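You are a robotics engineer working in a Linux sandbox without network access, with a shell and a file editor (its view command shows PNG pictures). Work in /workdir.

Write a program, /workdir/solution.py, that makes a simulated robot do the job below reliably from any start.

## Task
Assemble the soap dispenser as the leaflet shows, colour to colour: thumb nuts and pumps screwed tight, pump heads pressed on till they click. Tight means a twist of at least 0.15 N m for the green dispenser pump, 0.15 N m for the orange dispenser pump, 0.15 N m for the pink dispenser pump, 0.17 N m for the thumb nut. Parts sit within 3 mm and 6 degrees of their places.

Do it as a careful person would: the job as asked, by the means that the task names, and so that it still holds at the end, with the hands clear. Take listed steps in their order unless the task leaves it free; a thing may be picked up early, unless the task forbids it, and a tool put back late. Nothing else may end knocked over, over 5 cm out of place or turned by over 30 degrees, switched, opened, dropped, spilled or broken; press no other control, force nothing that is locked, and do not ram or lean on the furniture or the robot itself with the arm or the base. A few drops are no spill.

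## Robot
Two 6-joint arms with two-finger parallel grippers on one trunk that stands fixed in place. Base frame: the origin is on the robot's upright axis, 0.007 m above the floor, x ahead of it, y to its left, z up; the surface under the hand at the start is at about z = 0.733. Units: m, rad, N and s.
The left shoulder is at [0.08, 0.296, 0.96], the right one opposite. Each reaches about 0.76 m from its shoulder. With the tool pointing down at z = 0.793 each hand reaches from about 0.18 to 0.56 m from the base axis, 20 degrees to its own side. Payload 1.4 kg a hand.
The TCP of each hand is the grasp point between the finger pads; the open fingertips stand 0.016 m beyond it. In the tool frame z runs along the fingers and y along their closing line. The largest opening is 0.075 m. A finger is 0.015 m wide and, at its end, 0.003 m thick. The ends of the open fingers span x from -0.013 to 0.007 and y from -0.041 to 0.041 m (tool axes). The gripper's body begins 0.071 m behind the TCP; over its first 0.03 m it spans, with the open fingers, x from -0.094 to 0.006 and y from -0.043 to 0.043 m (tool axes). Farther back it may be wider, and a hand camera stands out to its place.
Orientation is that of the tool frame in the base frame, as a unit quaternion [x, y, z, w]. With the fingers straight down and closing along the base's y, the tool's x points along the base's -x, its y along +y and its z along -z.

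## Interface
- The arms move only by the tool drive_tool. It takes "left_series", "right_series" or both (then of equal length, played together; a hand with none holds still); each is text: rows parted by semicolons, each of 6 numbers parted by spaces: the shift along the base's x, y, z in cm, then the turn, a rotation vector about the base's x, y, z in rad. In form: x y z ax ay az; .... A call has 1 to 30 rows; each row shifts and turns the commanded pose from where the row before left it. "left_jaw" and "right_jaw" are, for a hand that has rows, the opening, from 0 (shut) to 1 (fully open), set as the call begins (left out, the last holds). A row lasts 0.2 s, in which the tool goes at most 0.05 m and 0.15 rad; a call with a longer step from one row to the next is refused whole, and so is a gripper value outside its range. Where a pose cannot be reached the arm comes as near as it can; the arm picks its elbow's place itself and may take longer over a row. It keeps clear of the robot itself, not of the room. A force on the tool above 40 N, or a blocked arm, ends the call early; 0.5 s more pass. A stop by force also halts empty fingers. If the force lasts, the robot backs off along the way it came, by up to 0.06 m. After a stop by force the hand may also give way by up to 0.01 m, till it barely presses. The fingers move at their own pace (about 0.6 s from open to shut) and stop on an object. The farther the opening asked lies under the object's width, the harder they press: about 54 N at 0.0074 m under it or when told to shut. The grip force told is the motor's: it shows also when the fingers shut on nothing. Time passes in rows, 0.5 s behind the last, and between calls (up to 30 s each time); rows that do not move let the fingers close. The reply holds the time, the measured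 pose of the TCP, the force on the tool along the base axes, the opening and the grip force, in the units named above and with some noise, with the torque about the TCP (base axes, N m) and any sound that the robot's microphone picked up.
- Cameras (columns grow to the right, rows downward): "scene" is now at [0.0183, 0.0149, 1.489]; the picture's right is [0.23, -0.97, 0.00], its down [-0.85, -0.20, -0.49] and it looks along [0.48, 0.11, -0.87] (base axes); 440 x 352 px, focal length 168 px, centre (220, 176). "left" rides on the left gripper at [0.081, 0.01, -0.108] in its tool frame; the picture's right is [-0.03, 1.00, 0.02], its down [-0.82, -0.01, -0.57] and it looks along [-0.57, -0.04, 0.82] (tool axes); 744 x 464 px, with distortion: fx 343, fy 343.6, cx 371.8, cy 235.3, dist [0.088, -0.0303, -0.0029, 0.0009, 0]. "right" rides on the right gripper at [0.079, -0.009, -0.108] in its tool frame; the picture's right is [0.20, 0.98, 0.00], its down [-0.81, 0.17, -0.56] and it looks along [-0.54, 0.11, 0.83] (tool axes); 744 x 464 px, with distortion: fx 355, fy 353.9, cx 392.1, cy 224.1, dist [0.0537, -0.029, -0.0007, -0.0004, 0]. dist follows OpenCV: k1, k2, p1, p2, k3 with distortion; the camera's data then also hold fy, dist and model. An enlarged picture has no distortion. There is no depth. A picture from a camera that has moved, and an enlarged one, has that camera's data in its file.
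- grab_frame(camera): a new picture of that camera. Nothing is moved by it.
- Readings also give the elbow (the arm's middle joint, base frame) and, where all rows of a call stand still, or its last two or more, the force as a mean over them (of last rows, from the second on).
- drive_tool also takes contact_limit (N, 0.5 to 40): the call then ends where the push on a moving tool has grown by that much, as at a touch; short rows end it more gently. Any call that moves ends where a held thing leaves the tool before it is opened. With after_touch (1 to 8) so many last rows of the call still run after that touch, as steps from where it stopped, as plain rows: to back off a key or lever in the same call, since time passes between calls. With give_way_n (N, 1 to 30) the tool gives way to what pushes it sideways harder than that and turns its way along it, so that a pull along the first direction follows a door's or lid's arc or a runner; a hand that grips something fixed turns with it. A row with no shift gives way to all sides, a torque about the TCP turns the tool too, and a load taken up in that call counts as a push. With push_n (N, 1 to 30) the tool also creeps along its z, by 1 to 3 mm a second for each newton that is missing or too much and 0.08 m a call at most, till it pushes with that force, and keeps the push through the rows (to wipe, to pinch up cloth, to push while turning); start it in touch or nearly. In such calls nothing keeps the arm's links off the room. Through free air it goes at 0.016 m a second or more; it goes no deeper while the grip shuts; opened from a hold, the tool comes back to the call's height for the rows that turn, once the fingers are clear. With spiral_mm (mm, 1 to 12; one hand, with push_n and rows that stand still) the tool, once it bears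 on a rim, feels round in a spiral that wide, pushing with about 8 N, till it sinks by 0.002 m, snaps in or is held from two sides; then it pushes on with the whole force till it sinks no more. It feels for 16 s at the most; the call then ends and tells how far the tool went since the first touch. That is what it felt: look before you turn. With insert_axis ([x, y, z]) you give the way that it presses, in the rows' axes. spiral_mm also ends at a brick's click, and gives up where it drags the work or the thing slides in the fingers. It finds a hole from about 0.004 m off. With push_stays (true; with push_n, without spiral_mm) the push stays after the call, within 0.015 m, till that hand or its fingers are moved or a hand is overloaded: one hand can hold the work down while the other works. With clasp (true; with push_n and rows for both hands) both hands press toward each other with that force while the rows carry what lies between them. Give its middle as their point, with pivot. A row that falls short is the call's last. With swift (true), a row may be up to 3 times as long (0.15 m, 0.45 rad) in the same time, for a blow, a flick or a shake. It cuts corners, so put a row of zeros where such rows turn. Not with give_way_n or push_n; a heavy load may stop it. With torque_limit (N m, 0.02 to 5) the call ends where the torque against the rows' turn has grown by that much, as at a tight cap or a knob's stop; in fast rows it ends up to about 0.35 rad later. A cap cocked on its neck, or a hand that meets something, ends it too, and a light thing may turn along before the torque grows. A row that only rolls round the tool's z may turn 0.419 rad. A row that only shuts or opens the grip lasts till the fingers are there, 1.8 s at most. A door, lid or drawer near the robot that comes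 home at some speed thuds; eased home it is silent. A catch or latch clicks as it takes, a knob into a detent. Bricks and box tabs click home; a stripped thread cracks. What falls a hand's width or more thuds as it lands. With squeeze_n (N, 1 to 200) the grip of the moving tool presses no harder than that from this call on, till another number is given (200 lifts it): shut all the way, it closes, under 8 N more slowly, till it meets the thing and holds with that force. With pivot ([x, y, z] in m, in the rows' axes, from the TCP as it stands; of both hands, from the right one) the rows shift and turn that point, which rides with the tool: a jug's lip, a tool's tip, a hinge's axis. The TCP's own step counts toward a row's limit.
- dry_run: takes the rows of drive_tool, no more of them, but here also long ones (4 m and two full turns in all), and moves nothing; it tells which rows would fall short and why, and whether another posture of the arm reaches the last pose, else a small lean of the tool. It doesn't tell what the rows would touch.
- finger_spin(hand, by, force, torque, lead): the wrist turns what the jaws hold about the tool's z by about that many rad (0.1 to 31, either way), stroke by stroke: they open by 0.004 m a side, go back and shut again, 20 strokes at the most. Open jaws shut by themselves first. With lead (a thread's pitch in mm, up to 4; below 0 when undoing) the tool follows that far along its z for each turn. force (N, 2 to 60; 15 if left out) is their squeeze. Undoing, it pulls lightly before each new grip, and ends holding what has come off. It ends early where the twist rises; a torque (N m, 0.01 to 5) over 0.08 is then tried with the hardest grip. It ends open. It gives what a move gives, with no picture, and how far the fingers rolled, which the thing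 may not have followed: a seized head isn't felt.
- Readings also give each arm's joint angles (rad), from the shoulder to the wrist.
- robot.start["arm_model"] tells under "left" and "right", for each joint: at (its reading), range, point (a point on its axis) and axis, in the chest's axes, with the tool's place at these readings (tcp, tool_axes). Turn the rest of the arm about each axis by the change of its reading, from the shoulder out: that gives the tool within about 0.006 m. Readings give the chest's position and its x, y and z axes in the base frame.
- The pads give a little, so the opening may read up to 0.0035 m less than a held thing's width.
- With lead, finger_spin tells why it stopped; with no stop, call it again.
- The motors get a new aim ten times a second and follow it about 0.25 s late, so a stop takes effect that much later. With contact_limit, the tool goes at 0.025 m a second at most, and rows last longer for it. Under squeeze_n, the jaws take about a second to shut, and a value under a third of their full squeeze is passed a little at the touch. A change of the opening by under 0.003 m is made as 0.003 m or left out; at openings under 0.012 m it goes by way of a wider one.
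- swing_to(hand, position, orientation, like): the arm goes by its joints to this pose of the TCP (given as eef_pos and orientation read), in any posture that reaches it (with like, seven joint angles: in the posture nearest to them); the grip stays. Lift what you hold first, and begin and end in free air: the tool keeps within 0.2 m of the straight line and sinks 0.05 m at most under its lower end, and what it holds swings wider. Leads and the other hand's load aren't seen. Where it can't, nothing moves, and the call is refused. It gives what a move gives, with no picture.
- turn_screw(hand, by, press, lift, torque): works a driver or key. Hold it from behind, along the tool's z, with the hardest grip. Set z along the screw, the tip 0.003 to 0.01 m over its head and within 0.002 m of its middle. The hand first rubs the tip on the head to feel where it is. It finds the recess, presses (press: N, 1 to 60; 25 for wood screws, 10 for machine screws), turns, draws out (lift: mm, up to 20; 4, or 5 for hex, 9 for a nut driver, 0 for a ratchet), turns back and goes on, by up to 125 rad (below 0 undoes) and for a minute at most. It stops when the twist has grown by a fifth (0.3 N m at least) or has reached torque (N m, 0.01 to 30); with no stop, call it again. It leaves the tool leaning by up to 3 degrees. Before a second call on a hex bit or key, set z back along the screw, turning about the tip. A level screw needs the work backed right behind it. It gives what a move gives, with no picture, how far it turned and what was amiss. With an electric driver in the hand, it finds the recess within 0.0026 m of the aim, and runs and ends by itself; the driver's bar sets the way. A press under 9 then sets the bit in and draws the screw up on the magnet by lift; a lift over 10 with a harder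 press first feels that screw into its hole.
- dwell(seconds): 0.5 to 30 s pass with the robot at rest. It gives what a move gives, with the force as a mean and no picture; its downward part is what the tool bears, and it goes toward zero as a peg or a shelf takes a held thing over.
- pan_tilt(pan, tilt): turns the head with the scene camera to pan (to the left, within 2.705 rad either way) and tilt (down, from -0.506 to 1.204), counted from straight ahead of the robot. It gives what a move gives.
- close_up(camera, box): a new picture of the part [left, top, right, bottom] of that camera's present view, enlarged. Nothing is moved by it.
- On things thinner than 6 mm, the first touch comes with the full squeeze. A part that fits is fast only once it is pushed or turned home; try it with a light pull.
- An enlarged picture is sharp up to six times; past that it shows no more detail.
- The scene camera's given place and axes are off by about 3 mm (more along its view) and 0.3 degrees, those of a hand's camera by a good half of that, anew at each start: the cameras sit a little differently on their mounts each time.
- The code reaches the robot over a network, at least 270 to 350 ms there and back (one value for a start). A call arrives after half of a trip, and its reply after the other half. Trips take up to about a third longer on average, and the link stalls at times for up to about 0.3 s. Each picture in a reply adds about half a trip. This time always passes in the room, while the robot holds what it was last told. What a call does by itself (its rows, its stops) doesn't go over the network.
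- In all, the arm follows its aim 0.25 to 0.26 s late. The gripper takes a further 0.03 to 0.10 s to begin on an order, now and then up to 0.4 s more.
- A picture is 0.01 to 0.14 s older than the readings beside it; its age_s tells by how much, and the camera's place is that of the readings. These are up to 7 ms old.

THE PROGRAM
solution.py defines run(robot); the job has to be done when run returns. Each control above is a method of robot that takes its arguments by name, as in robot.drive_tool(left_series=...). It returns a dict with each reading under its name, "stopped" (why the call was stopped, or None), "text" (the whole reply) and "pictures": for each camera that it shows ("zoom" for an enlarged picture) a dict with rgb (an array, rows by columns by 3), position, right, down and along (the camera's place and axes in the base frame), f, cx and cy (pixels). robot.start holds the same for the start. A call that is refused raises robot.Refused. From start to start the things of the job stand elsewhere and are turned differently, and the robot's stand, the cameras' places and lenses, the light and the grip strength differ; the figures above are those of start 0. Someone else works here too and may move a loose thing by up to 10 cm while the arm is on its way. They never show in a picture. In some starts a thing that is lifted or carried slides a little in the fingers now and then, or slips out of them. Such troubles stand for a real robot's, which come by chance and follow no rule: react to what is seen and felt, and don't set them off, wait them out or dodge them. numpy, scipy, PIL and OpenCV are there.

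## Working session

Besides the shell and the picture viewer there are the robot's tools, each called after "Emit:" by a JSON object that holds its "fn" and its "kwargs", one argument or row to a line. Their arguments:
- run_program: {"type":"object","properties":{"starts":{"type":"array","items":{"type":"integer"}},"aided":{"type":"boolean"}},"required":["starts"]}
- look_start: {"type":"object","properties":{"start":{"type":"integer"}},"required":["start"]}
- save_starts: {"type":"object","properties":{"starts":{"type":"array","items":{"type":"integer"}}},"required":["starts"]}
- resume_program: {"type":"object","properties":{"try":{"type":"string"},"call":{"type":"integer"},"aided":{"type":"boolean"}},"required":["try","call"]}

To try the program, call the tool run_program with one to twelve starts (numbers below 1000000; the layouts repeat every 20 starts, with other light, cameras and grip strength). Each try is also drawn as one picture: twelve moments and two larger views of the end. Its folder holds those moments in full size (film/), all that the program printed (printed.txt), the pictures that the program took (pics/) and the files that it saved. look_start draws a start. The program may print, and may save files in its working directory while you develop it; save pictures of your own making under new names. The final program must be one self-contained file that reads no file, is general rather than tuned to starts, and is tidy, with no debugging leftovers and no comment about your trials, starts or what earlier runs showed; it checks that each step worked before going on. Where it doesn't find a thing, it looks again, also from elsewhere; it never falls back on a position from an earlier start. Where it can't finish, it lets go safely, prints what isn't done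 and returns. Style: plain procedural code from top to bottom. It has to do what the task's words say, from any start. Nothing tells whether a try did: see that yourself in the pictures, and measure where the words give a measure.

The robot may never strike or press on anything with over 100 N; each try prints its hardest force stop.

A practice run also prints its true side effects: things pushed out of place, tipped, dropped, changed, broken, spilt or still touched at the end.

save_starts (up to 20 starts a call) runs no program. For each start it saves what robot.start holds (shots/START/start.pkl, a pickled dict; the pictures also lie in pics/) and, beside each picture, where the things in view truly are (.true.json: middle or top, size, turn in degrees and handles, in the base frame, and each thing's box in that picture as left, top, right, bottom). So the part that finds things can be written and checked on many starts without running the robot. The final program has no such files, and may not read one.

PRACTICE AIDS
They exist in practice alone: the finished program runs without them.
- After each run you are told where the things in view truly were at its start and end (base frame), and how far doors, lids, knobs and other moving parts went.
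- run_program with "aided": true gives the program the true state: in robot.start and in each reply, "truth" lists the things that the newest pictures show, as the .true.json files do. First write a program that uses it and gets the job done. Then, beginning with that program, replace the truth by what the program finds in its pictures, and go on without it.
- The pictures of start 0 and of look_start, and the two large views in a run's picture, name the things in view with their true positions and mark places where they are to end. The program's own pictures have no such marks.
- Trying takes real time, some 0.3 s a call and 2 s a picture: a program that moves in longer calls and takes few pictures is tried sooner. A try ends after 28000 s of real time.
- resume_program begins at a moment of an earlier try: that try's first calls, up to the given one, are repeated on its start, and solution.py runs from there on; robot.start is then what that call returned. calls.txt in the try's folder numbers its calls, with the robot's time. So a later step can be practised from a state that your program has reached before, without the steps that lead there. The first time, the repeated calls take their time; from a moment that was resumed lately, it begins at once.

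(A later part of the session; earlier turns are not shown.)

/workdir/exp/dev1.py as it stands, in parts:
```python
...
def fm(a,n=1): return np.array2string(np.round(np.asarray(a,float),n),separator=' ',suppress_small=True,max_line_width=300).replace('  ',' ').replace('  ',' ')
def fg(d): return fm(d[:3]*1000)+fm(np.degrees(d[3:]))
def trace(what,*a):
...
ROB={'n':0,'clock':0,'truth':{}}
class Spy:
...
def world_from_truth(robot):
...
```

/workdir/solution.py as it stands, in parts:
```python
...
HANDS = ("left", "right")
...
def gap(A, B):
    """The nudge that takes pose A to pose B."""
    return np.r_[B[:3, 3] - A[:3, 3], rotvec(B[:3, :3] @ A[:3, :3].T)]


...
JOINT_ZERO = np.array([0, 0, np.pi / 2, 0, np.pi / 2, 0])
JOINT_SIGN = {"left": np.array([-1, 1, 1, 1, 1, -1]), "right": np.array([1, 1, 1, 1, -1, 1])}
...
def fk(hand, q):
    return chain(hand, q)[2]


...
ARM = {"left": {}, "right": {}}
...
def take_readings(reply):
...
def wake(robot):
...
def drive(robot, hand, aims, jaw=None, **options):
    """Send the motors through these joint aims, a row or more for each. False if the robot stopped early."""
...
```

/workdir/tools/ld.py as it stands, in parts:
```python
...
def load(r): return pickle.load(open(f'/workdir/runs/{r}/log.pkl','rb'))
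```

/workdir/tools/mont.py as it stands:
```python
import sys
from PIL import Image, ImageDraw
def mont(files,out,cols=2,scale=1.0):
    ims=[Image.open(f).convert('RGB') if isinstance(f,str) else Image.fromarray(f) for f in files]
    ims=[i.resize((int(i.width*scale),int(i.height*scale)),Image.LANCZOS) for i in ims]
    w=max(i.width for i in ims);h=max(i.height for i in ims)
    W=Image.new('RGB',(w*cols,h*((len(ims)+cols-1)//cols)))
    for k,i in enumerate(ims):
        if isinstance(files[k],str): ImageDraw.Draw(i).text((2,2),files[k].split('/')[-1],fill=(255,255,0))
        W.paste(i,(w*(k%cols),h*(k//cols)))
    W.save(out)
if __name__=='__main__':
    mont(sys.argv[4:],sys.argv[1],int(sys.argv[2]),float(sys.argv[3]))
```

```bash
cd /workdir; grep -v '^[0-9]* [0-9/]* locate' runs/014_start0/trace.txt | cut -c1-200 | sed -n '136,$p' | grep -v ' at \[.*\]\[' | grep -v settle | awk 'NR<22 || NR>34'
```

```text
268 406/623 now TRUE [ 67.4 -9. 135. ] yaw 0 tilt 0
275 413/635 seen pink head n=247 found=0.74 sc=0.45 [ 0.3 -0.1 -3.9][ 0.1 -0.2 -0.1] at [ 67.5 -9. 128.8] yaw 1 tilt 1.3 TRUE [ 67.4 -9. 128. ] yaw 0 tilt 1
275 413/635 STATE headedpink
275 413/635 plan orange pump 0.88 0.29 0.36
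275 413/635 do orange pump right True lean 50.
280 426/644 seen orange pump n=255 found=0.71 sc=0.29 [0.1 1.4 0.3][ 0. -0. 0.] at [224.4 25.4 50.9] yaw -8 tilt 0.0 TRUE [224.3 24. 51. ] yaw -8 tilt 0
283 429/647 seen orange pump n=255 found=0.64 sc=0.22 [ 0. 1.3 -0.2][-0. 0. 0.] at [224.4 26.6 50.6] yaw -8 tilt 0.0 TRUE [224.3 24. 51. ] yaw -8 tilt 0
284 432/648 slid [2. 0.2 2.8][ 0.9 -0.3 -0.1]
287 436/652 grip 28.9 30.67 [-0.2 0.3 -0.4][1.1 0.3 0.1]
290 438/659 held orange pump n=205 found=0.64 sc=0.33 [0.7 0.3 0.8][ 0. 0.9 -0.1] at [226.1 25.6 97.4] yaw -8 tilt 1.0 TRUE [225.6 22.5 98. ] yaw -8 tilt 0
295 447/670 held orange pump n=165 found=0.69 sc=0.36 [-0.2 0.1 0.2][-0. 0.7 -0. ] at [ 2.6 -4.6 152.6] yaw -76 tilt 1.4 TRUE [ 1.8 -5.1 153. ] yaw -76 tilt 2
298 449/676 held orange pump n=192 found=0.66 sc=0.33 [-0.1 0. 0.2][ 0. -0.1 -0. ] at [ 2.4 -3.6 140.5] yaw -75 tilt 1.3 TRUE [ 1.1 -4.3 140. ] yaw -75 tilt 2
304 458/685 lower 0 [ 1.7 -0.7 41.9][-0.2 -0.4 -0.2] F [-0.5 -0. 1.4] [ 0. -0.03 -0.03] dq [ -4. 11. 20. -22. 15. -6.] open 28.9 grip 54.2
308 461/690 held orange pump n=143 found=0.65 sc=0.33 [-0. 0. 0.2][ 0.1 0.5 -0.1] at [ 0.8 -1.9 102.2] yaw -75 tilt 0.8 TRUE [ -0.2 -2.8 102. ] yaw -75 tilt 1
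313 468/698 lower 0 [1.2 0.6 7.4][ 0.2 -0.3 -0.4] F [ 0.3 -0.8 1.1] [-0.01 0.04 0.06] dq [ 5. 12. 30. -30. 1. -11.] open 28.9 grip 54.1
314 471/705 lower 0 [ 0.9 -0.4 5.6][ 0.6 -0.2 -0.3] F [ 1.8 -2.7 0.3] [0.11 0.06 0.01] dq [ 5. 3. 6. 7. 18. 0.] open 28.9 grip 54.
315 472/710 pushed [ 1.2 -0.8 4.8][ 0.5 -0.1 -0.4] F [ 2.5 -4.3 1.8] [ 0.24 -0.01 0.05] dq [ 3. 25. 19. 30. 32. -6.] open 28.9 grip 54.2
315 472/710 STATE pumporange
316 472/711 now TRUE [ 0.6 -2.2 97. ] yaw -76 tilt 1
317 474/716 first [5.2 5.1 6.1][ 1.8 -0.1 -12.4] F [0.7 4.5 3.5] [-0.19 0.06 0.06] dq [13. 13. 57. 25. 37. 3.] open 28.9 grip 54.6
318 474/717 now TRUE [ 0.5 -3.6 97. ] yaw -88 tilt 2
357 549/840 now TRUE [-0. 0. 90.] yaw 137 tilt 0
360 554/853 M 0.15 [1.3 2.8 2.7][ 0.5 0.1 -28.8] F [1.1 1.8 0.4] [0. 0.02 0.01] dq [-4. -0. 0. 0. 0. 13.] open 28.7 grip 52.6
361 554/855 now TRUE [-0. 0. 90.] yaw 137 tilt 0
363 557/863 M 0.30 [1.1 2.8 2.6][ 0.5 0.2 -28.9] F [1.8 1.7 0.9] [-0.02 0.02 0.11] dq [-5. -0. -0. 1. -0. 25.] open 28.7 grip 52.8
364 557/864 now TRUE [-0. 0. 90.] yaw 137 tilt 0
366 561/873 M 0.45 [1.1 2.8 2.6][ 0.5 0.2 -29.2] F [1.6 1.4 0.7] [0.04 0.07 0.13] dq [-7. 0. -1. 2. -0. 36.] open 28.7 grip 52.6
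367 561/874 now TRUE [-0. 0. 90.] yaw 137 tilt 0
369 564/883 M 0.60 [0.9 2.9 2.5][ 0.5 0.2 -29.6] F [3.3 1.3 0.3] [-0.01 0.1 0.32] dq [-9. 1. -2. 4. -0. 44.] open 28.7 grip 52.5
370 564/884 now TRUE [-0. 0. 90.] yaw 137 tilt 0
372 568/893 M 0.80 [0.7 3. 2.4][ 0.5 0.2 -30.1] F [ 2.5 0.7 -0.9] [-0.03 0.11 0.41] dq [-10. 1. -2. 5. -1. 55.] open 28.7 grip 52.5
373 568/894 now TRUE [-0. 0. 90.] yaw 136 tilt 0
375 571/902 M 1.00 [0.7 3.1 2.4][ 0.6 0.2 -30.6] F [ 2. 0.7 -0.7] [-0.05 0.03 0.41] dq [-12. 1. -3. 7. -1. 65.] open 28.7 grip 53.3
376 571/904 now TRUE [-0. 0. 90.] yaw 136 tilt 0
378 574/912 M 1.30 [0.6 3.4 2.4][ 0.6 0.3 -31.7] F [2.7 2.6 0.3] [-0.07 0.04 0.52] dq [-15. 1. -2. 10. -2. 75.] open 28.7 grip 52.7
379 574/913 now TRUE [-0. 0. 90.] yaw 135 tilt 0
381 578/922 M 1.60 [0.8 3.2 2.7][ 0.7 0.2 -33.2] F [2.4 2.5 0.3] [-0.03 -0.01 0.57] dq [-17. 2. -4. 16. -3. 80.] open 28.7 grip 53.
382 578/924 now TRUE [-0. 0. 90.] yaw 135 tilt 0
384 581/933 M 2.00 [0.5 2.6 2.5][ 0.7 0.4 -35.1] F [ 0.6 0.4 -1.2] [0.01 0.04 0.66] dq [-20. 1. -3. 19. -4. 88.] open 28.9 grip 53.5
385 581/934 now TRUE [-0. 0. 90.] yaw 134 tilt 0
393 590/948 seen orange pump n=298 found=0.68 sc=0.39 [ 0.1 -0.5 -0.4][ 0.3 -0.1 0. ] at [ 0.1 -0.4 89.7] yaw 0 tilt 0.3 TRUE [-0. 0. 90.] yaw 134 tilt 0
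393 590/948 STATE pumpedorange
393 590/949 plan orange head 0.34 0.32 0.06
393 590/949 do orange head left True lean -10.
397 596/953 seen orange head n=216 found=0.60 sc=0.31 [ 0.7 -1.7 0.2][-0. 0. 0.6] at [-134.2 -197.2 11. ] yaw -112 tilt 0.0 TRUE [-134.9 -195.4 11. ] yaw -113 tilt 0
400 599/956 seen orange head n=226 found=0.62 sc=0.29 [1. 0.3 0.2][-0. 0. 0.9] at [-133.3 -197.1 11.1] yaw -112 tilt 0.1 TRUE [-134.9 -195.4 11. ] yaw -113 tilt 0
401 602/957 slid [-0.8 -0.9 -0.2][0.2 0.4 0.3]
406 608/962 grip 21.3 22.49 [-0.6 -0.6 -0.1][0.3 0.4 0.4]
409 610/967 held orange head n=122 found=0.66 sc=0.25 [0.8 0. 0.3][-0.2 0.4 2.6] at [-134.5 -197.6 45.6] yaw -114 tilt 0.8 TRUE [-135. -196.8 45. ] yaw -113 tilt 0
413 616/978 held orange head n=122 found=0.72 sc=0.36 [-1.5 -0.1 2.4][ 0.1 -1.3 -0.3] at [ -0.6 -11.3 151.6] yaw 1 tilt 0.9 TRUE [ -0.9 -12.7 155. ] yaw 1 tilt 1
416 619/986 held orange head n=123 found=0.68 sc=0.33 [-0.5 -0.1 1. ][ 0.3 1.3 -0.4] at [ -0.2 -11.8 151.1] yaw 1 tilt 1.9 TRUE [ -0.2 -13.5 155. ] yaw 1 tilt 2
424 629/1009 lower 0 [ 3.4 -0.9 8.2][-0.1 -1.2 0.3] F [ 0.9 -0.1 -0.1] [-0.06 0.05 0. ] dq [ -4. 22. -22. 10. 19. 11.] open 21.3 grip 54.1
425 629/1010 now TRUE [ 2.8 -10.8 141. ] yaw 0 tilt 1
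425 629/1010 STATE headorange
426 631/1015 press 3 [ 3.5 -0.8 7.2][-0.1 -1.2 0.7] F [2.2 1.7 4. ] [0.02 0.08 0.02] dq [ 1. 17. 2. 9. 22. 6.] open 21.3 grip 54.4
427 631/1016 now TRUE [ 4.2 -10.9 141. ] yaw 1 tilt 1
428 633/1022 press 8 [ 3. -0. 6.][ 0.2 -1.2 0.9] F [ 2.7 2.2 11.3] [-0.01 0.16 0. ] dq [-0. 44. 17. 11. 55. 2.] open 21.3 grip 53.7
429 633/1023 now TRUE [ 4.2 -10.9 141. ] yaw 1 tilt 1
430 635/1028 press 14 [2.6 0.3 5.1][ 0.4 -1.3 1.1] F [ 0.6 0.1 14.4] [0.06 0.01 0. ] dq [ -0. 79. 24. 24. 100. 6.] open 21.3 grip 54.4
431 635/1030 now TRUE [ 4.2 -10.9 141. ] yaw 1 tilt 1
432 637/1035 press 20 [2.4 0.5 4.9][ 0.5 -1.3 1.1] F [ 0.5 -0.2 17.6] [0.06 0.02 0.01] dq [ -0. 108. 42. 26. 145. 5.] open 21.3 grip 53.8
433 637/1037 now TRUE [ 4.2 -10.9 141. ] yaw 1 tilt 1
434 639/1043 press 26 [0.4 0.4 2.5][ 0.5 -0.7 1.3] F [-0.2 -1.3 23.2] [0.03 0.06 0.02] dq [ 0. 136. 57. 26. 187. 8.] open 21.3 grip 53.6
435 639/1045 now TRUE [ 4.2 -10.9 140. ] yaw 1 tilt 0
436 641/1051 press 31 [-0.9 -0.1 -2.1][ 0.2 -0.1 1.3] F [ 1.1 -0. 26.4] [-0.02 0.14 0.02] dq [ 0. 150. 71. 27. 225. 9.] open 21.3 grip 53.7
437 641/1053 now TRUE [ 4.2 -10.9 140. ] yaw 2 tilt 0
438 644/1061 eased [ 3.7 -0.7 6.8][-0.1 -2.2 1.6] F [-0.6 0.9 4.1] [ 0.07 -0.05 -0.01] dq [ -5. 24. -10. 18. 22. 2.] open 21.3 grip 53.7
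439 645/1065 pulled [ 8.7 -4.7 14.9][-1.2 -4.1 1.8] F [ 0.6 -0.1 -0.8] [ 0.02 0.01 -0.03] dq [ -2. -4. -17. 7. 3. 6.] open 21.3 grip 53.6
440 645/1066 now TRUE [ 8.2 -14. 148. ] yaw 2 tilt 2
443 650/1076 SAID heard: thud
447 653/1080 seen orange head n=215 found=0.13 sc=0.06 [-0.7 -0.7 -2.3][-0. 0.1 2.6] at [ 5.6 -15.5 137. ] yaw 5 tilt 3.9 TRUE [ 24.8 -60.6 9. ] yaw -175 tilt 89
447 653/1080 STATE headedorange
```

```bash
cd /workdir; grep -v '^[0-9]* [0-9/]* locate' runs/014_start11/trace.txt | cut -c1-200 | sed -n '/STATE bar/,$p' | grep -v settle | awk 'NR<26 || NR>70'
```

```text
83 138/130 STATE bar
83 138/130 plan nut 1.63 1.1 0.31
83 138/130 do nut right True lean 60.
88 150/137 seen nut n=174 found=0.67 sc=0.22 [ 1. -0.1 0.5][ 0. -0. 0.] at [ 192.5 -180.2 8.6] yaw 9 tilt 0.0 TRUE [ 191.5 -180.  9. ] yaw 9 tilt 0
91 153/140 seen nut n=129 found=0.88 sc=0.40 [ 0.9 0.3 -0.3][-0. -0. -0.] at [ 193.4 -179.9 8.3] yaw 9 tilt 0.0 TRUE [ 191.5 -180.  9. ] yaw 9 tilt 0
92 156/141 slid [ 0.2 0.9 -0. ][ 0. 0.1 -0. ]
93 157/143 grip 23.4 24.38 [ 0.3 1.1 -0.3][-0.2 0.2 -0. ]
96 159/148 held nut n=160 found=0.64 sc=0.27 [0.4 0.3 0.1][-0.2 -0.7 0.2] at [ 190. -183.5 34.1] yaw 9 tilt 0.6 TRUE [ 188.3 -184. 34. ] yaw 9 tilt 2
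101 167/157 held nut n=159 found=0.64 sc=0.29 [-0.4 0.2 -0.4][ 0.1 -0.2 -0.1] at [121.4 0.3 122.4] yaw -15 tilt 0.4 TRUE [120.5 -2. 123. ] yaw -15 tilt 1
104 170/162 held nut n=161 found=0.61 sc=0.25 [ 0.2 0.1 -0.1][-0.1 -0.2 0.2] at [121.4 -2. 112.6] yaw -15 tilt 0.2 TRUE [120.4 -3.4 113. ] yaw -15 tilt 1
110 178/171 lower 0 [-0.5 -0.8 7.2][ 0.1 0.1 -0.1] F [-0.2 -4.7 -0.2] [0.05 0.02 0.06] dq [ -1. 20. 9. -18. 7. 2.] open 23.4 grip 59.9
110 178/171 STATE nut
111 178/172 now TRUE [121.3 -1.4 112. ] yaw -15 tilt 1
111 178/172 first [-0.5 -0.8 7.2][ 0.1 0.1 -0.1] F [-0.2 -4.7 -0.2] [0.05 0.02 0.06] dq [ -1. 20. 9. -18. 7. 2.] open 23.4 grip 59.9
112 178/174 now TRUE [121.3 -1.4 112. ] yaw -15 tilt 1
118 184/182 seen nut n=176 found=0.61 sc=0.23 [-1.2 -0.1 -0.8][ 0.3 -0.4 -0. ] at [121.7 -0.2 108.5] yaw -0 tilt 0.5 TRUE [122. -0.7 108. ] yaw -15 tilt 0
118 184/182 sweep right 90. lean 60.
123 192/188 seen nut n=174 found=0.51 sc=0.21 [ 1.4 0. -0.4][-0. 0.3 0. ] at [123.2 -0.2 108.1] yaw -0 tilt 0.3 TRUE [122. -0.7 108. ] yaw -15 tilt 0
125 197/190 at [0.9 2.3 5.3][ 0.5 -0.5 0.1]
128 203/202 turn [-1.5 0.5 6.5][ -0.3 0.4 -89.8] F [ 0.6 -3.2 0.5] [0.14 0.02 0.13] dq [ 4. 27. 4. 25. 0. 1.] open 23.6 grip 27.7
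129 203/203 now TRUE [122.8 -0.1 108. ] yaw -104 tilt 0
131 207/208 at [1.5 0.4 0.5][ 0.1 0. -0.2]
133 212/219 turn [-2.6 1.2 6. ][ -0.2 0.6 -89.4] F [-1. -4.5 1.3] [0.12 0.04 0.06] dq [ 4. 35. -13. 42. -6. 6.] open 23.6 grip 28.
134 212/220 now TRUE [122.8 -0.1 108. ] yaw 167 tilt 0
136 216/224 at [ 2. -0.2 3.4][ 0.2 -0.1 -0.3]
227 373/537 turn [-0.9 1.7 2.2][ -0.5 0.2 -89.7] F [ 0.6 -5.4 1.8] [0.11 0.05 0.11] dq [ 5. 15. 27. 13. 0. 5.] open 22.9 grip 28.4
228 373/538 now TRUE [122.8 -0.1 104. ] yaw -179 tilt 0
230 377/546 at [2.6 2.2 1.1][ 0.1 -0.3 -0.1]
235 385/562 turn [-1.2 1. 1.2][ -0.6 0.1 -90. ] F [-1.1 -8.9 0.5] [0.3 0. 0.2] dq [ 4. 11. 34. 2. 3. -2.] open 23.2 grip 29.1
236 385/564 now TRUE [122.8 -0.1 104. ] yaw 91 tilt 0
238 389/570 at [1.5 1.5 1. ][ 0.1 -0.3 -0.4]
240 394/583 turn [-1.2 1.7 1.5][ -0.5 0.4 -89.9] F [-1.6 -8.9 2.1] [0.41 0.03 0.12] dq [ 5. 13. 33. 5. 0. -2.] open 23.1 grip 29.3
241 394/585 now TRUE [122.8 -0.1 103. ] yaw 1 tilt 0
243 398/590 at [1.4 2.3 2.1][ 0. -0.2 -0.4]
246 404/604 turn [1.6 1.1 2.6][ -0.6 0.2 -90.1] F [ 0.1 -7.3 0. ] [ 0.2 -0.04 0.09] dq [ 9. 6. 52. -8. 2. 0.] open 23.1 grip 29.1
247 404/605 now TRUE [122.8 -0.1 103. ] yaw -89 tilt 0
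249 408/611 at [1.5 3. 2.4][-0.1 -0.4 -0.3]
254 416/627 turn [-0. 1.7 0.7][ -0.5 0.5 -90. ] F [-1.4 -9. 1.2] [0.31 0.01 0.11] dq [ 7. 11. 35. 6. -1. -4.] open 23.2 grip 29.4
255 416/628 now TRUE [122.8 -0.1 103. ] yaw -179 tilt 0
256 418/631 SAID right hand out of reach, approached as far as the arm can: row 1 (row 1: the arm can't take that pose from this posture; short by 0.0 m and 0.052 rad)
257 420/636 at [-3.7 -1.1 -6.4][ 1.7 -1. 0.3]
267 434/670 turn [-3.2 0.9 1.7][ 2.7 -0.5 -90. ] F [-0.4 -6.9 4.5] [0.01 0.02 0.2 ] dq [ -8. 73. -116. 138. 41. 14.] open 22.9 grip 28.6
268 434/671 now TRUE [121.4 0. 102. ] yaw 90 tilt 0
270 438/681 at [-3.8 -0.2 -6.4][ 1.8 -0.8 0.3]
280 452/706 turn [-6.2 11.5 -1.2][ 3.6 3.5 -89.4] F [ 1. -0.4 1.7] [ 0.06 -0.01 0.06] dq [ -6. 51. -78. 150. -1. -15.] open 0.0 grip 31.7
281 452/708 now TRUE [123.4 -0.9 102. ] yaw 72 tilt 0
283 456/716 at [-3.4 0.9 -5.6][ 2.1 -0.9 0.4]
293 468/744 SAID stopped in row 4 (right hand): the torque grew by the amount asked; the commanded pose is now the measured one
293 468/744 turn [-3. 4.1 1.1][ 3.4 -0.9 -27.3] F [-2.2 -0.2 -0.3] [ 0.06 -0.09 -0.11] dq [-1. 0. 1. 1. 2. 0.] open 23.1 grip 28.5
294 468/745 now TRUE [121.3 -1.4 102. ] yaw 35 tilt 0
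297 473/759 M 0.15 [-2.4 3.8 1.1][ 3.4 -1. -27.5] F [-1.5 -0.6 0. ] [-0. -0.09 0.09] dq [ -2. 1. -1. -0. -10. 5.] open 22.8 grip 58.2
298 473/760 now TRUE [121.3 -1.4 102. ] yaw 35 tilt 0
300 476/769 M 0.30 [-2.4 3.8 1.2][ 3.4 -1. -27.5] F [-0.6 0.2 -0.1] [ 0.01 -0.1 0.07] dq [ -3. 1. 0. -2. -23. 10.] open 22.8 grip 58.3
301 476/771 now TRUE [121.3 -1.4 102. ] yaw 35 tilt 0
303 480/781 M 0.45 [-2. 3.7 1.2][ 3.4 -1. -27.7] F [-1. -1.4 -0.7] [-0.02 -0.09 0.15] dq [ -4. 1. 0. -2. -36. 15.] open 22.8 grip 58.3
304 480/782 now TRUE [121.3 -1.4 102. ] yaw 35 tilt 0
306 483/794 M 0.60 [-1.9 3.6 1.1][ 3.4 -1.1 -27.7] F [-1.3 -0.6 0.8] [-0.02 -0.12 0.16] dq [ -7. 1. -0. -1. -47. 20.] open 22.8 grip 58.2
307 483/796 now TRUE [121.3 -1.4 102. ] yaw 35 tilt 0
309 487/807 M 0.80 [-1.7 3.4 0.9][ 3.3 -1. -27.9] F [-1.3 -0.5 0.7] [-0.11 -0.18 0.23] dq [ -9. 1. -0. -2. -64. 25.] open 22.8 grip 58.1
310 487/809 now TRUE [121.9 -2.1 102. ] yaw 35 tilt 0
312 490/820 M 1.00 [-0.4 3.1 1.1][ 3.3 -0.9 -28.5] F [-3.4 -2.8 1.1] [-0.02 -0.2 0.15] dq [-12. 0. 0. -3. -73. 26.] open 22.8 grip 58.9
313 490/822 now TRUE [122.7 -1.5 102. ] yaw 34 tilt 0
315 494/832 M 1.30 [0.3 2.5 0.8][ 3.1 -0.7 -29.1] F [-2.1 -0.2 1.6] [-0.22 -0.12 0.28] dq [-16. 1. 1. -5. -93. 29.] open 22.8 grip 58.2
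316 494/834 now TRUE [122.7 -1.5 102. ] yaw 34 tilt 0
318 497/845 M 1.60 [1.6 2.2 1. ][ 3. -0.4 -29.9] F [-3.3 0.1 0.3] [-0.13 -0.26 0.28] dq [ -21. 1. 5. -11. -111. 29.] open 22.8 grip 58.8
319 497/847 now TRUE [122.7 -1.5 102. ] yaw 33 tilt 0
321 500/856 M 2.00 [3.5 1.6 0.8][ 2.9 -0.3 -31.7] F [-4.2 -2. 2.2] [-0.09 -0.26 0.37] dq [ -31. 1. 5. -11. -119. 26.] open 22.8 grip 58.7
322 500/858 now TRUE [122.7 -1.5 102. ] yaw 32 tilt 0
330 509/873 seen nut n=173 found=0.58 sc=0.24 [-0.1 -0.6 -0.1][-0.4 0.1 0. ] at [122.8 -0.5 102. ] yaw -0 tilt 0.4 TRUE [122.7 -1.5 102. ] yaw 32 tilt 0
330 509/873 STATE nut2
```

```bash
cd /workdir
cat > /tmp/a.py <<'E'
import pickle,numpy as np
np.set_printoptions(precision=3,suppress=True,linewidth=200)
L=pickle.load(open('/workdir/runs/014_start16/log.pkl','rb'))
for h,aim,q,w,t in L:
    if 183<t<209 and h=='right': print(t,q,((aim-q)*1e3).round(0),w)
W,A,C,n=pickle.load(open('/workdir/runs/014_start16/state_bar.pkl','rb'))
print(A['right']['bias'],A['left']['bias'])
E
python3 /tmp/a.py; python3 tools/mont.py /tmp/m.png 2 0.8 runs/014_start16/pics/14{0,1,3,4}_zoom.png
```

```text
185.2 [-0.703 -0.306  0.403  1.3    0.004  0.   ] [ -4.  -9.   9.   9. -13.  -7.] [ 0.6   1.2   0.    0.02 -0.01 -0.01]
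190.2 [ 0.202  0.868 -0.387  0.386  0.619 -0.532] [ 13. -11.  41. -39. -10.  -4.] [-1.5  -0.6   0.6   0.05  0.01  0.02]
193.8 [ 0.216  0.916 -0.361  0.302  0.609 -0.517] [ 14.  -9.  47. -26. -28.   6.] [-5.8  -0.9   0.6   0.07 -0.09  0.05]
196.7 [ 0.24   0.985 -0.448  0.298  0.597 -0.497] [ 13.  -9.  44. -34. -29.   8.] [-4.4  -0.5   0.8  -0.02  0.    0.06]
197.8 [ 0.241  0.984 -0.449  0.305  0.596 -0.496] [ 12. -23.  50. -15. -20.   2.] [ 2.6  -0.4  -0.2  -0.02  0.01 -0.01]
198.8 [ 0.243  0.983 -0.417  0.31   0.588 -0.498] [ 15. -30.  47. -15. -20.   3.] [ 4.3  -1.1  -0.4   0.02  0.03  0.01]
199.9 [ 0.25   0.983 -0.444  0.311  0.585 -0.499] [ 12. -39.  36. -24. -23.   4.] [-3.9  -1.1  -0.2   0.    0.01 -0.02]
201.0 [ 0.245  0.983 -0.448  0.32   0.58  -0.5  ] [  8. -47.  43. -18. -32.   4.] [ 3.4  -0.2  -1.2   0.01  0.02 -0.01]
202.2 [ 0.247  0.978 -0.444  0.335  0.568 -0.501] [  4. -48.  56. -25. -26.   4.] [-2.4  -0.3   0.2   0.06 -0.09  0.05]
203.2 [ 0.244  0.981 -0.436  0.333  0.595 -0.503] [  8. -12.  60. -30. -16.   5.] [ 0.   -0.4   0.9  -0.06  0.05  0.01]
204.3 [ 0.244  0.981 -0.436  0.333  0.589 -0.503] [  7. -11.  62. -40. -24.   3.] [-1.8  -0.6   1.3   0.02  0.04 -0.01]
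205.3 [ 0.243  0.987 -0.468  0.314  0.585 -0.502] [  7. -17.  41. -29. -32.   3.] [2.8  1.   0.   0.   0.07 0.  ]
206.8 [ 0.246  0.987 -0.477  0.316  0.59  -0.497] [  5. -17.  50. -31. -38.  -3.] [-0.1   1.4   1.2   0.02 -0.05 -0.03]
208.4 [ 0.244  0.983 -0.609  0.457  0.597 -0.502] [ -5. -64.   2.  40. -17.   3.] [-0.5   0.5  -0.7   0.02 -0.06 -0.02]
[ 0.    -0.001  0.001 -0.002 -0.001 -0.001] [ 0.001 -0.    -0.002 -0.001 -0.001 -0.   ]
```

View /tmp/m.png

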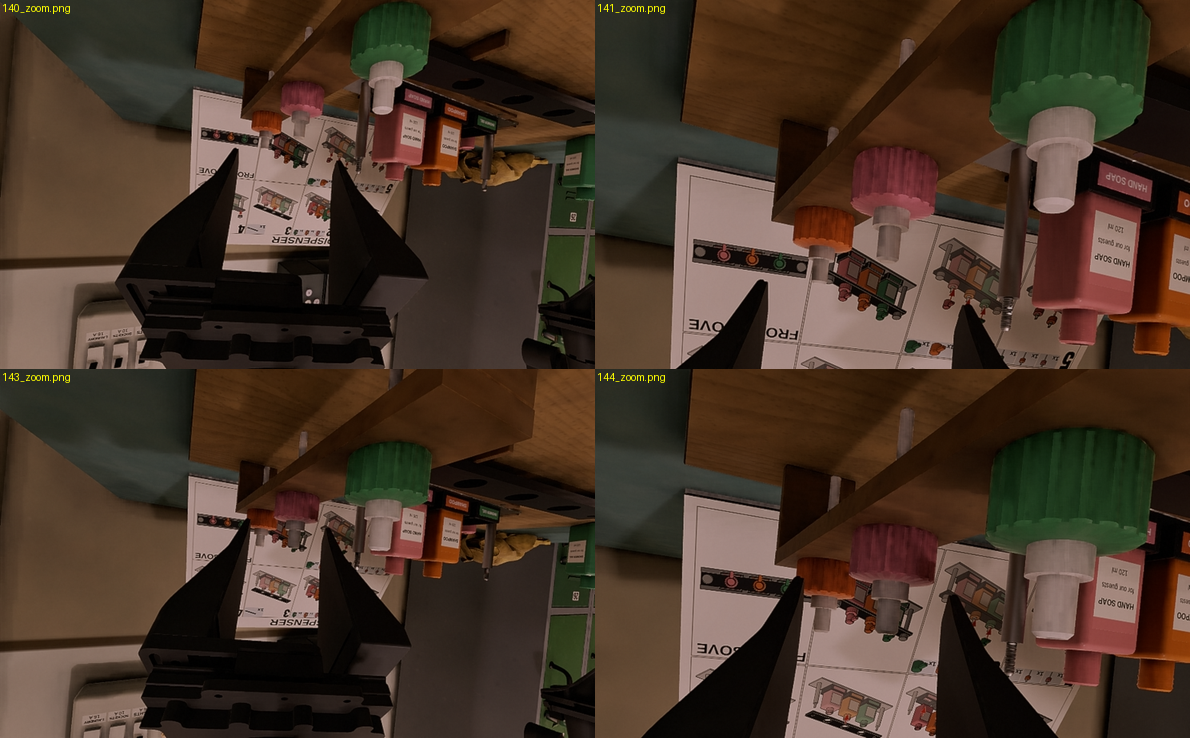

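```bash
cd /workdir; cat > exp/e7.py <<'E'

def measure(robot,h,q,tag):
    out=[]
    for s in (1,-1,1,-1):
        drive(robot,h,[q+s*0.06,q+s*0.02,q]);out.append(q-ARM[h]['q'])
    d=np.mean(out,0);trace(tag,h,fm(d*1e3,0),fg(gap(fk(h,q-d),fk(h,q))))
def sync(robot,h):
    A=ARM[h];T=fk(h,A['aim']);t=ROB['clock'];q=A['q']
    r=robot.swing_to(hand=h,position=T[:3,3].tolist(),orientation=Rotation.from_matrix(T[:3,:3]).as_quat().tolist(),like=np.insert(A['aim']*JOINT_SIGN[h]+JOINT_ZERO,2,0).tolist())
    take_readings(r);trace('drive',h,r);trace('sync',h,r['clock']-t,fm((A['q']-q)*1e3))
def run(robot):
    robot=Spy(robot);world_from_truth(robot);wake(robot)
    Q={'left':np.array([.1,.45,-.55,.8,.3,.2]),'right':np.array([-.2,.5,-.6,.5,.5,-.4])}
    for h in HANDS: measure(robot,h,Q[h],'before')
    trace('stop?',drive(robot,'left',[Q['left']+[0,-.1,.1,0,0,.9]],torque_limit=.02,contact_limit=.5))
    for h in HANDS: measure(robot,h,Q[h],'after')
    for h in HANDS: sync(robot,h);measure(robot,h,Q[h],'synced')
    trace('stop?',drive(robot,'left',[Q['left']+[.2,-.1,.1,0,0,.9]],torque_limit=.02,swift=True))
    ARM['right']['aim']=ARM['right']['q']
    for h in HANDS: measure(robot,h,Q[h],'after2')
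    for h in HANDS: sync(robot,h)
    r=robot.drive_tool(left_series=';'.join(['3 0 1 0 0 0']*10));take_readings(r);trace('drive','left',r);ARM['left']['aim']=ARM['left']['q']
    sync(robot,'left')
    for h in HANDS: measure(robot,h,Q[h],'after reach')
E
cat src/*.py exp/dev1.py exp/e7.py > solution.py; cat src/c_vis.py
```

```text
# ---------------------------------------------------------------- seeing

OPPONENT = np.array([[0.58, 0.58, 0.58], [1.4, -1.4, 0], [0.6, 0.6, -1.2]])


def project(view, X):
    d = (X - view["T"][:3, 3]) @ view["T"][:3, :3]
    return d[..., :2] / np.maximum(d[..., 2:], 1e-3) * view["f"] + view["c"], d[..., 2]


def rays(view, uv):
    """Directions through pixels, scaled so that their multiples are depths."""
    d = (np.asarray(uv, float) - view["c"]) / view["f"]
    return np.concatenate([d, np.ones(d.shape[:-1] + (1,))], -1) @ view["T"][:3, :3].T


def crossings(shape, origin, d):
    """Where each ray enters and leaves each solid, and the axis of the face that it enters by."""
    d = np.where(np.abs(d) < 1e-7, 1e-7, d).astype(np.float32)
    o, half = (origin - shape[:, 2:5]).astype(np.float32), shape[:, 5:8].astype(np.float32)
    middle = [-o[:, k] / d[:, k, None] for k in range(3)]
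    reach = [half[:, k] / np.abs(d[:, k, None]) for k in range(3)]
    curved = shape[:, 0] != BOX
    flat = (d[:, :2] ** 2).sum(1)[:, None]
    aside = d[:, :1] * o[curved, 1] - d[:, 1:2] * o[curved, 0]
    inside = half[curved, 0] ** 2 - aside ** 2 / flat
    for k in (0, 1):
        middle[k][:, curved] = -(d[:, :2] @ o[curved, :2].T) / flat
        reach[k][:, curved] = np.where(inside > 0, np.sqrt(np.abs(inside) / flat), -1)
    near = [m - r for m, r in zip(middle, reach)]
    enter = np.maximum(np.maximum(near[0], near[1]), near[2])
    leave = np.minimum(np.minimum(middle[0] + reach[0], middle[1] + reach[1]), middle[2] + reach[2])
    return enter, leave, np.where(enter == near[2], 2, enter == near[1])


def cast(bodies, view, uv):
    """Depth, body index, paint and face of what each pixel should show."""
    directions, n = rays(view, uv), len(uv)
    depth, owner = np.full(n, 9.0), np.full(n, -1)
    paint, face = np.zeros(n, int), np.zeros(n, int)
    for i, body in enumerate(bodies):
        shape = body["shape"]
        origin, d = apply(inv(body["T"]), view["T"][:3, 3]), directions @ body["T"][:3, :3]
        radius = np.linalg.norm(np.abs(shape[:, 2:5]) + shape[:, 5:8], axis=1).max()
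        near = np.flatnonzero(origin @ origin - (d @ origin) ** 2 / (d * d).sum(1) < radius ** 2)
        if not len(near):
            continue
        enter, leave, side = crossings(shape, origin, d[near])
        for h in np.flatnonzero(shape[:, 0] == HOLE):
            bored = (enter > enter[:, h, None] - 1e-5) & (enter < leave[:, h, None]) & (shape[:, 0] != HOLE)
            enter, side = np.where(bored, leave[:, h, None] + 1e-5, enter), np.where(bored, 3, side)
        enter = np.where((enter < leave) & (enter > 0.01) & (shape[:, 0] != HOLE), enter, 9)
        first, rows = enter.argmin(1), np.arange(len(near))
        won = enter[rows, first] < depth[near]
        at = near[won]
        depth[at], owner[at] = enter[rows, first][won], i
        paint[at], face[at] = shape[first[won], 1], side[rows, first][won]
    return depth, owner, paint, face


def contour(shape, eye, step):
    """Points along a shape's edges seen from the eye: sharp place, rounded place and tangent."""
    sharp, tangent, first, second, rounding = [], [], [], [], []

    def add(points, along, a, b, r):
        sharp.append(points)
        for pile, value in ((tangent, along), (first, a), (second, b), (rounding, r)):
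            pile.append(np.broadcast_to(value, points.shape))

    def ticks(half):
        n = int(np.clip(2 * half / step, 1, 20 + 300 * half))
        return ((np.arange(n) + 0.5) / n * 2 - 1)[:, None] * half

    E = np.eye(3)
    for kind, paint, *numbers in shape:
        middle, half, r = np.array(numbers[:3]), np.array(numbers[3:6]), numbers[6]
        if paint == DESK:
            continue
        thin = half < 0.0003
        toward = np.sign(eye - middle)
        if kind == BOX:
            for k in np.flatnonzero(~thin):
                a, b = (k + 1) % 3, (k + 2) % 3
                line = middle + ticks(half[k] - r) * E[k]
                for sa, sb in ((1, 1), (1, -1), (-1, 1)):
                    if not (sa < 0 and thin[a] or sb < 0 and thin[b]):
                        na, nb = E[a] * sa * toward[a], E[b] * sb * toward[b]
                        add(line + (na + nb) * half, E[k], na, nb, r)
            continue
        angle = np.linspace(0, 2 * np.pi, int(np.clip(2 * np.pi * half[0] / step, 10, 90)), endpoint=False)
        out = np.stack([np.cos(angle), np.sin(angle), 0 * angle], 1)
        for s in (toward[2],) if thin[2] else (1, -1):
            add(middle + (out + s * UP) * half, out[:, [1, 0, 2]] * [-1, 1, 0], out, s * UP, r)
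        away = np.hypot(*(eye - middle)[:2])
        if kind == ROD and away > half[0] and not thin[2]:
            for s in (1, -1):
                a = np.arctan2(eye[1] - middle[1], eye[0] - middle[0]) + s * np.arccos(half[0] / away)
                out = np.array([np.cos(a), np.sin(a), 0])
                add(middle + out * half + ticks(half[2] - r) * UP, UP, out, out, 0.0)
    sharp, tangent, first, second, rounding = map(np.concatenate, (sharp, tangent, first, second, rounding))
    fa, fb = (((eye - sharp) * n).sum(1, keepdims=True) for n in (first, second))
    out = unit(np.where(fa * fb < 0, first * np.abs(fb) + second * np.abs(fa), first + second))
    return sharp, sharp + rounding * (out - first - second), tangent


def in_sight(view, uv, margin=3):
    h, w = view["rgb"].shape[:2]
    ok = (uv[:, 0] > margin) & (uv[:, 0] < w - 1 - margin) & (uv[:, 1] > margin) & (uv[:, 1] < h - 1 - margin)
    at = np.clip(uv, 0, [w - 1, h - 1]).astype(int)
    return ok & (view["hidden"][at[:, 1], at[:, 0]] == 0)


def expected_edges(view, bodies, wanted, spacing=5):
    """Visible edge points of the wanted bodies, with the paints to either side of them."""
    piles = []
    for i in wanted:
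        T = bodies[i]["T"]
        eye = apply(inv(T), view["T"][:3, 3])
        sharp, local, tangent = contour(bodies[i]["shape"], eye, spacing * np.linalg.norm(eye) / view["f"])
        piles.append((apply(T, sharp), tangent @ T[:3, :3].T, local, np.full(len(local), i)))
    sharp, tangent, local, owner = (np.concatenate(p) for p in zip(*piles))
    uv, depth = project(view, sharp)
    keep = in_sight(view, uv) & (depth > 0.03)
    sharp, tangent, local, owner, uv, depth = (a[keep] for a in (sharp, tangent, local, owner, uv, depth))
    normal = unit(project(view, sharp + 1e-4 * tangent)[0] - uv)[:, ::-1] * [-1, 1]
    sides = np.r_[uv - 1.2 * normal, uv + 1.2 * normal, uv]
    seen, who, paint, face = (a.reshape(3, -1) for a in cast(bodies, view, sides))
    differs = (paint[0] != paint[1]) | (face[0] != face[1]) | (np.abs(seen[0] - seen[1]) > 0.008)
    keep = differs & (seen[2] > depth - 0.0008)
    return {"local": local[keep], "owner": owner[keep], "normal": normal[keep], "paints": paint[:2, keep].T}


def placed(edges, bodies):
    T = np.array([b["T"] for b in bodies])[edges["owner"]]
    return np.einsum("nij,nj->ni", T[:, :3, :3], edges["local"]) + T[:, :3, 3]


def profiles(view, edges, uv, reach):
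    """How much the picture looks like each expected edge, at whole pixels along its normal."""
    n = edges["normal"]
    line = (uv[:, None] + np.arange(-reach - 1, reach + 2)[:, None] * n[:, None]).astype(np.float32)
    along = (n[:, None, ::-1] * [-1.5, 1.5]).astype(np.float32)
    strip = sum(cv2.remap(view["soft"], line + s * along, None, cv2.INTER_LINEAR, borderMode=cv2.BORDER_REPLICATE)
                for s in (-1, 0, 1)) / 3
    step = strip[:, 2:] - strip[:, :-2]
    seen = step / (cv2.blur(strip, (7, 1))[:, 1:-1] + 10) @ OPPONENT.T
    a, b = edges["paints"].T
    wanted = unit(np.log((PAINT[b] + 10) / (PAINT[a] + 10)) @ OPPONENT.T)
    strength = np.linalg.norm(seen, axis=2)
    agree = np.clip((seen * wanted[:, None]).sum(2) / (strength + 1e-6) + 0.15, 0, 1) ** 2
    unsure = (a == b) | np.isin(a, (ANY, CHROME)) | np.isin(b, (ANY, CHROME))
    score = np.where(unsure[:, None], 0.6, agree) * strength ** 2 / (strength ** 2 + 0.2 ** 2)
    return score.astype(np.float32), np.linalg.norm(step, axis=2)


def candidates(score, slope, count=3):
    """Sub-pixel offsets and scores of the best few steps in each profile."""
    a, b, c = slope[:, :-2], slope[:, 1:-1], slope[:, 2:]
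    worth = np.where((b >= a) & (b > c), score[:, 1:-1] * np.sqrt(b / (b.max(1, keepdims=True) + 1e-6)), 0)
    offset = np.arange(b.shape[1]) - (b.shape[1] - 1) / 2 + np.clip((a - c) / np.minimum(2 * (a - 2 * b + c), -1e-6), -1, 1)
    best = np.argsort(-worth, axis=1)[:, :count]
    return np.take_along_axis(offset, best, 1), np.take_along_axis(worth, best, 1)


def spread(shift, turn):
    """Square root of the covariance of a nudge, from its deviations in m and in degrees."""
    return np.diag(np.r_[np.broadcast_to(shift, 3), np.radians(np.broadcast_to(turn, 3))])


def edge_rates(view, edges, X, pivot):
    """Pixels that each edge moves along its normal for a nudge of its body about the pivot."""
    uv, depth = project(view, X)
    n = edges["normal"]
    g = np.c_[n * view["f"], -(n * (uv - view["c"])).sum(1)] / depth[:, None] @ view["T"][:3, :3].T
    return np.c_[g, np.cross(X - pivot, g)]


def search(score, rates, start, width):
    """The most likely step, in deviations, by repeated sampling of the edge profiles."""
    rng = np.random.default_rng(0)
    pick = rng.permutation(len(score))[:450]
    score, rates = score[pick], rates[pick].astype(np.float32)
    reach = (score.shape[1] - 1) // 2
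    rows = np.arange(len(score)) * score.shape[1]
    mean, cover = np.zeros(len(start)), np.eye(len(start)) * width ** 2
    for _ in range(9):
        blur = np.clip(0.22 * np.sqrt(np.median(((rates @ cover) * rates).sum(1))), 0.8, 6)
        table = cv2.GaussianBlur(cv2.dilate(score, np.ones((1, 2 * int(blur) + 1))), (0, 1), blur)
        table[:, [0, -1]] = table.mean()
        steps = rng.multivariate_normal(mean, cover, 700).astype(np.float32)
        at = np.clip(steps @ rates.T + reach + 0.5, 0, 2 * reach).astype(int)
        merit = table.ravel()[rows + at].mean(1) - 0.002 * ((steps + start) ** 2).sum(1)
        best = steps[np.argsort(-merit)[:25]]
        mean, cover = best[:10].mean(0), 0.9 * np.cov(best.T) + 0.1 * cover
    return mean


def align(views, bodies, wanted, moving, pivot, root, coarse=1.0):
    """Nudge the moving things (bodies or a view) until the wanted bodies' edges lie on the pictured ones.

    Returns the mean edge score, the share of edges found and the remaining covariance of the nudge."""
    begun = [m["T"] for m in moving]
    sign = -1 if "rgb" in moving[0] else 1
    state = np.zeros(root.shape[1])
    result = {"score": 0.0, "found": 0.0, "count": 0, "cover": root @ root.T, "far": 0.0}
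    for width in [w * coarse for w in (1.3, 0.4) if coarse] + [0, 0]:
        sets = []
        for view in views:
            edges = expected_edges(view, bodies, wanted, 9 if width and len(wanted) > 1 else 4)
            if len(edges["owner"]) >= 6:
                X = placed(edges, bodies)
                sets.append((view, edges, project(view, X)[0], sign * edge_rates(view, edges, X, pivot) @ root))
        if not sets:
            return result
        rates = np.concatenate([s[3] for s in sets])
        reach = int(np.clip(2.5 * width * np.median(np.linalg.norm(rates, axis=1)), 6, 70))
        score, slope = (np.concatenate(p) for p in zip(*(profiles(*s[:3], reach) for s in sets)))
        if width:
            step = search(score, rates, state, width)
        else:
            offsets, worth = candidates(score, slope)
            step, rows = np.zeros(len(state)), np.arange(len(score))
            for scale in (3, 2.2, 1.6, 1.2, 1, 1):
                likely = worth / (1 + ((offsets - (rates @ step)[:, None]) / scale) ** 2) ** 2
                best = likely.argmax(1)
                weight = likely[rows, best] / (0.5 + len(rows) / 150)
                H = rates.T @ (rates * weight[:, None]) + np.eye(len(state))
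                step = np.linalg.solve(H, rates.T @ (weight * offsets[rows, best]) - state)
            result = {"score": likely.max(1).mean(), "found": (likely.max(1) > 0.08).mean(), "count": len(rows),
                      "cover": root @ np.linalg.inv(H) @ root.T, "far": np.linalg.norm(state + step)}
        state = state + step
        move = nudged(pose(pivot), root @ state) @ pose(-pivot)
        for m, T in zip(moving, begun):
            m["T"] = move @ T
    return result


def view_of(picture):
    axes = np.stack([picture["right"], picture["down"], picture["along"]], 1)
    rgb = np.asarray(picture["rgb"])
    return {"rgb": rgb, "soft": cv2.GaussianBlur(rgb.astype(np.float32), (0, 0), 0.8), "f": picture["f"],
            "c": np.array([picture["cx"], picture["cy"]]) - 0.5, "hidden": np.zeros(rgb.shape[:2], np.uint8),
            "T": pose(picture["position"], Rotation.from_matrix(axes).as_matrix())}
```

Emit:
{"fn": "run_program", "kwargs": {
  "starts": [0],
  "aided": true
}}

```text
start 0: the program ran to its end; ended at 97 s after 48 calls; force stops 0; side effects: none; picture: runs/015_start0/film.png
truly, at the start (base frame, m): green dispenser bottle middle [0.414, 0.239, 0.797], turned -46.0 degrees; orange dispenser bottle middle [0.27, 0.321, 0.797], turned 109.0 degrees; pink dispenser bottle middle [0.209, 0.133, 0.797], turned 55.0 degrees; lock bar middle [0.383, 0.05, 0.763], turned 139.0 degrees; green dispenser pump middle [0.578, -0.067, 0.797], turned 50.0 degrees; green pump head middle [0.52, 0.16, 0.757], turned 173.0 degrees; orange dispenser pump middle [0.632, -0.006, 0.797], turned -49.0 degrees; orange pump head middle [0.217, 0.064, 0.757], turned -154.0 degrees; pink dispenser pump middle [0.524, -0.128, 0.797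], turned 37.0 degrees; pink pump head middle [0.362, -0.085, 0.757], turned -27.0 degrees; thumb nut middle [0.236, 0.203, 0.755], turned -117.0 degrees; thumb nut middle [0.426, -0.108, 0.755], turned -128.0 degrees; dispenser holder middle [0.447, 0.123, 0.798], turned -41.0 degrees; dispenser leaflet middle [0.565, 0.351, 0.866], turned -44.0 degrees; dispenser board middle [0.41, 0.081, 0.767], turned -41.0 degrees; yellow t-shirt middle [0.229, 0.533, 0.761], its own corners (two of the hem, then the upper outer ends) [[0.174, 0.497, 0.735], [0.258, 0.461, 0.735], [0.299, 0.466, 0.734], [0.138, 0.554, 0.734]], the middle of its top edge [0.311, 0.594, 0.735], 20% lying open
truly, at the end (base frame, m): green dispenser bottle middle [0.414, 0.239, 0.797], turned -46.0 degrees; orange dispenser bottle middle [0.27, 0.321, 0.797], turned 109.0 degrees; pink dispenser bottle middle [0.209, 0.133, 0.797], turned 55.0 degrees; lock bar middle [0.383, 0.05, 0.763], turned 139.0 degrees; green dispenser pump middle [0.578, -0.067, 0.797], turned 50.0 degrees; green pump head middle [0.52, 0.16, 0.757], turned 173.0 degrees; orange dispenser pump middle [0.632, -0.006, 0.797], turned -49.0 degrees; orange pump head middle [0.217, 0.064, 0.757], turned -154.0 degrees; pink dispenser pump middle [0.524, -0.128, 0.797], turned 37.0 degrees; pink pump head middle [0.362, -0.085, 0.757], turned -27.0 degrees; thumb nut middle [0.426, -0.108, 0.755], turned -128.0 degrees; dispenser leaflet middle [0.565, 0.351, 0.866], turned -44.0 degrees
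```

```bash
cd /workdir; cut -c1-260 runs/015_start0/trace.txt
```

```text
4 9/5 before left [-1. -0. -6. -0. 2. -5.] [ 0.6 -0.2 2.5][-0.1 -0.5 0.2]
8 20/11 before right [-0. -4. 4. -6. 1. 0.] [-0.2 0.1 1.3][-0. -0.3 0. ]
9 21/12 SAID stopped in row 1 (left hand): the force on the tool changed by as much as was asked; the commanded pose now lies on the row's line, as far along as the tool got
9 21/12 stop? False
13 30/17 after left [-1. -3. -1. 0. -3. 1.] [-0. -1.2 2. ][-0.1 -0.2 -0.3]
17 38/22 after right [-1. 15. -4. 2. 17. 3.] [ 2.1 2. -6.4][0.7 0.7 0.8]
18 39/22 sync left 1. [ 0.2 0. -0.2 2.7 -1.5 1.8]
22 47/27 synced left [ 0. -3. -0. 1. -1. 0.] [-0.6 -0.1 1.6][-0. -0.1 -0.1]
23 48/28 sync right 1.1 [ 1. 10.9 15.2 -1.6 17.5 3.3]
27 56/32 synced right [ 1. 0. -10. 4. 1. -4.] [0.1 0.6 3.4][-0.2 -0.4 0.2]
28 58/33 stop? True
32 66/38 after2 left [ 1. -1. -1. 2. -1. 0.] [-0.6 0.5 0.6][-0. 0. 0.]
36 75/43 after2 right [ -6. -25. 1. -22. -11. -1.] [-1.5 -5.1 17. ][-0.8 -2.5 -0.9]
37 76/44 sync left 1.1 [-0.1 2.8 -1.6 3.8 0.2 -0.4]
38 77/44 sync right 1. [-4.7 0.3 -2. -2.7 0.3 -0.4]
39 78/45 SAID left hand out of reach, approached as far as the arm can: row 2 (row 2: the arm can't take that pose from this posture; short by 0.021 m and 0.0 rad)
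40 79/46 sync left 1.1 [ 1.4 -2.5 19. -8.4 -0.7 -0.3]
44 88/51 after reach left [-0. -2. -2. 0. 1. -2.] [-0.2 -0.1 1.7][-0. -0.2 0.1]
48 96/56 after reach right [-0. -5. -5. -2. -1. 1.] [-0.4 -0.1 5.8][-0.1 -0.7 -0.1]
```

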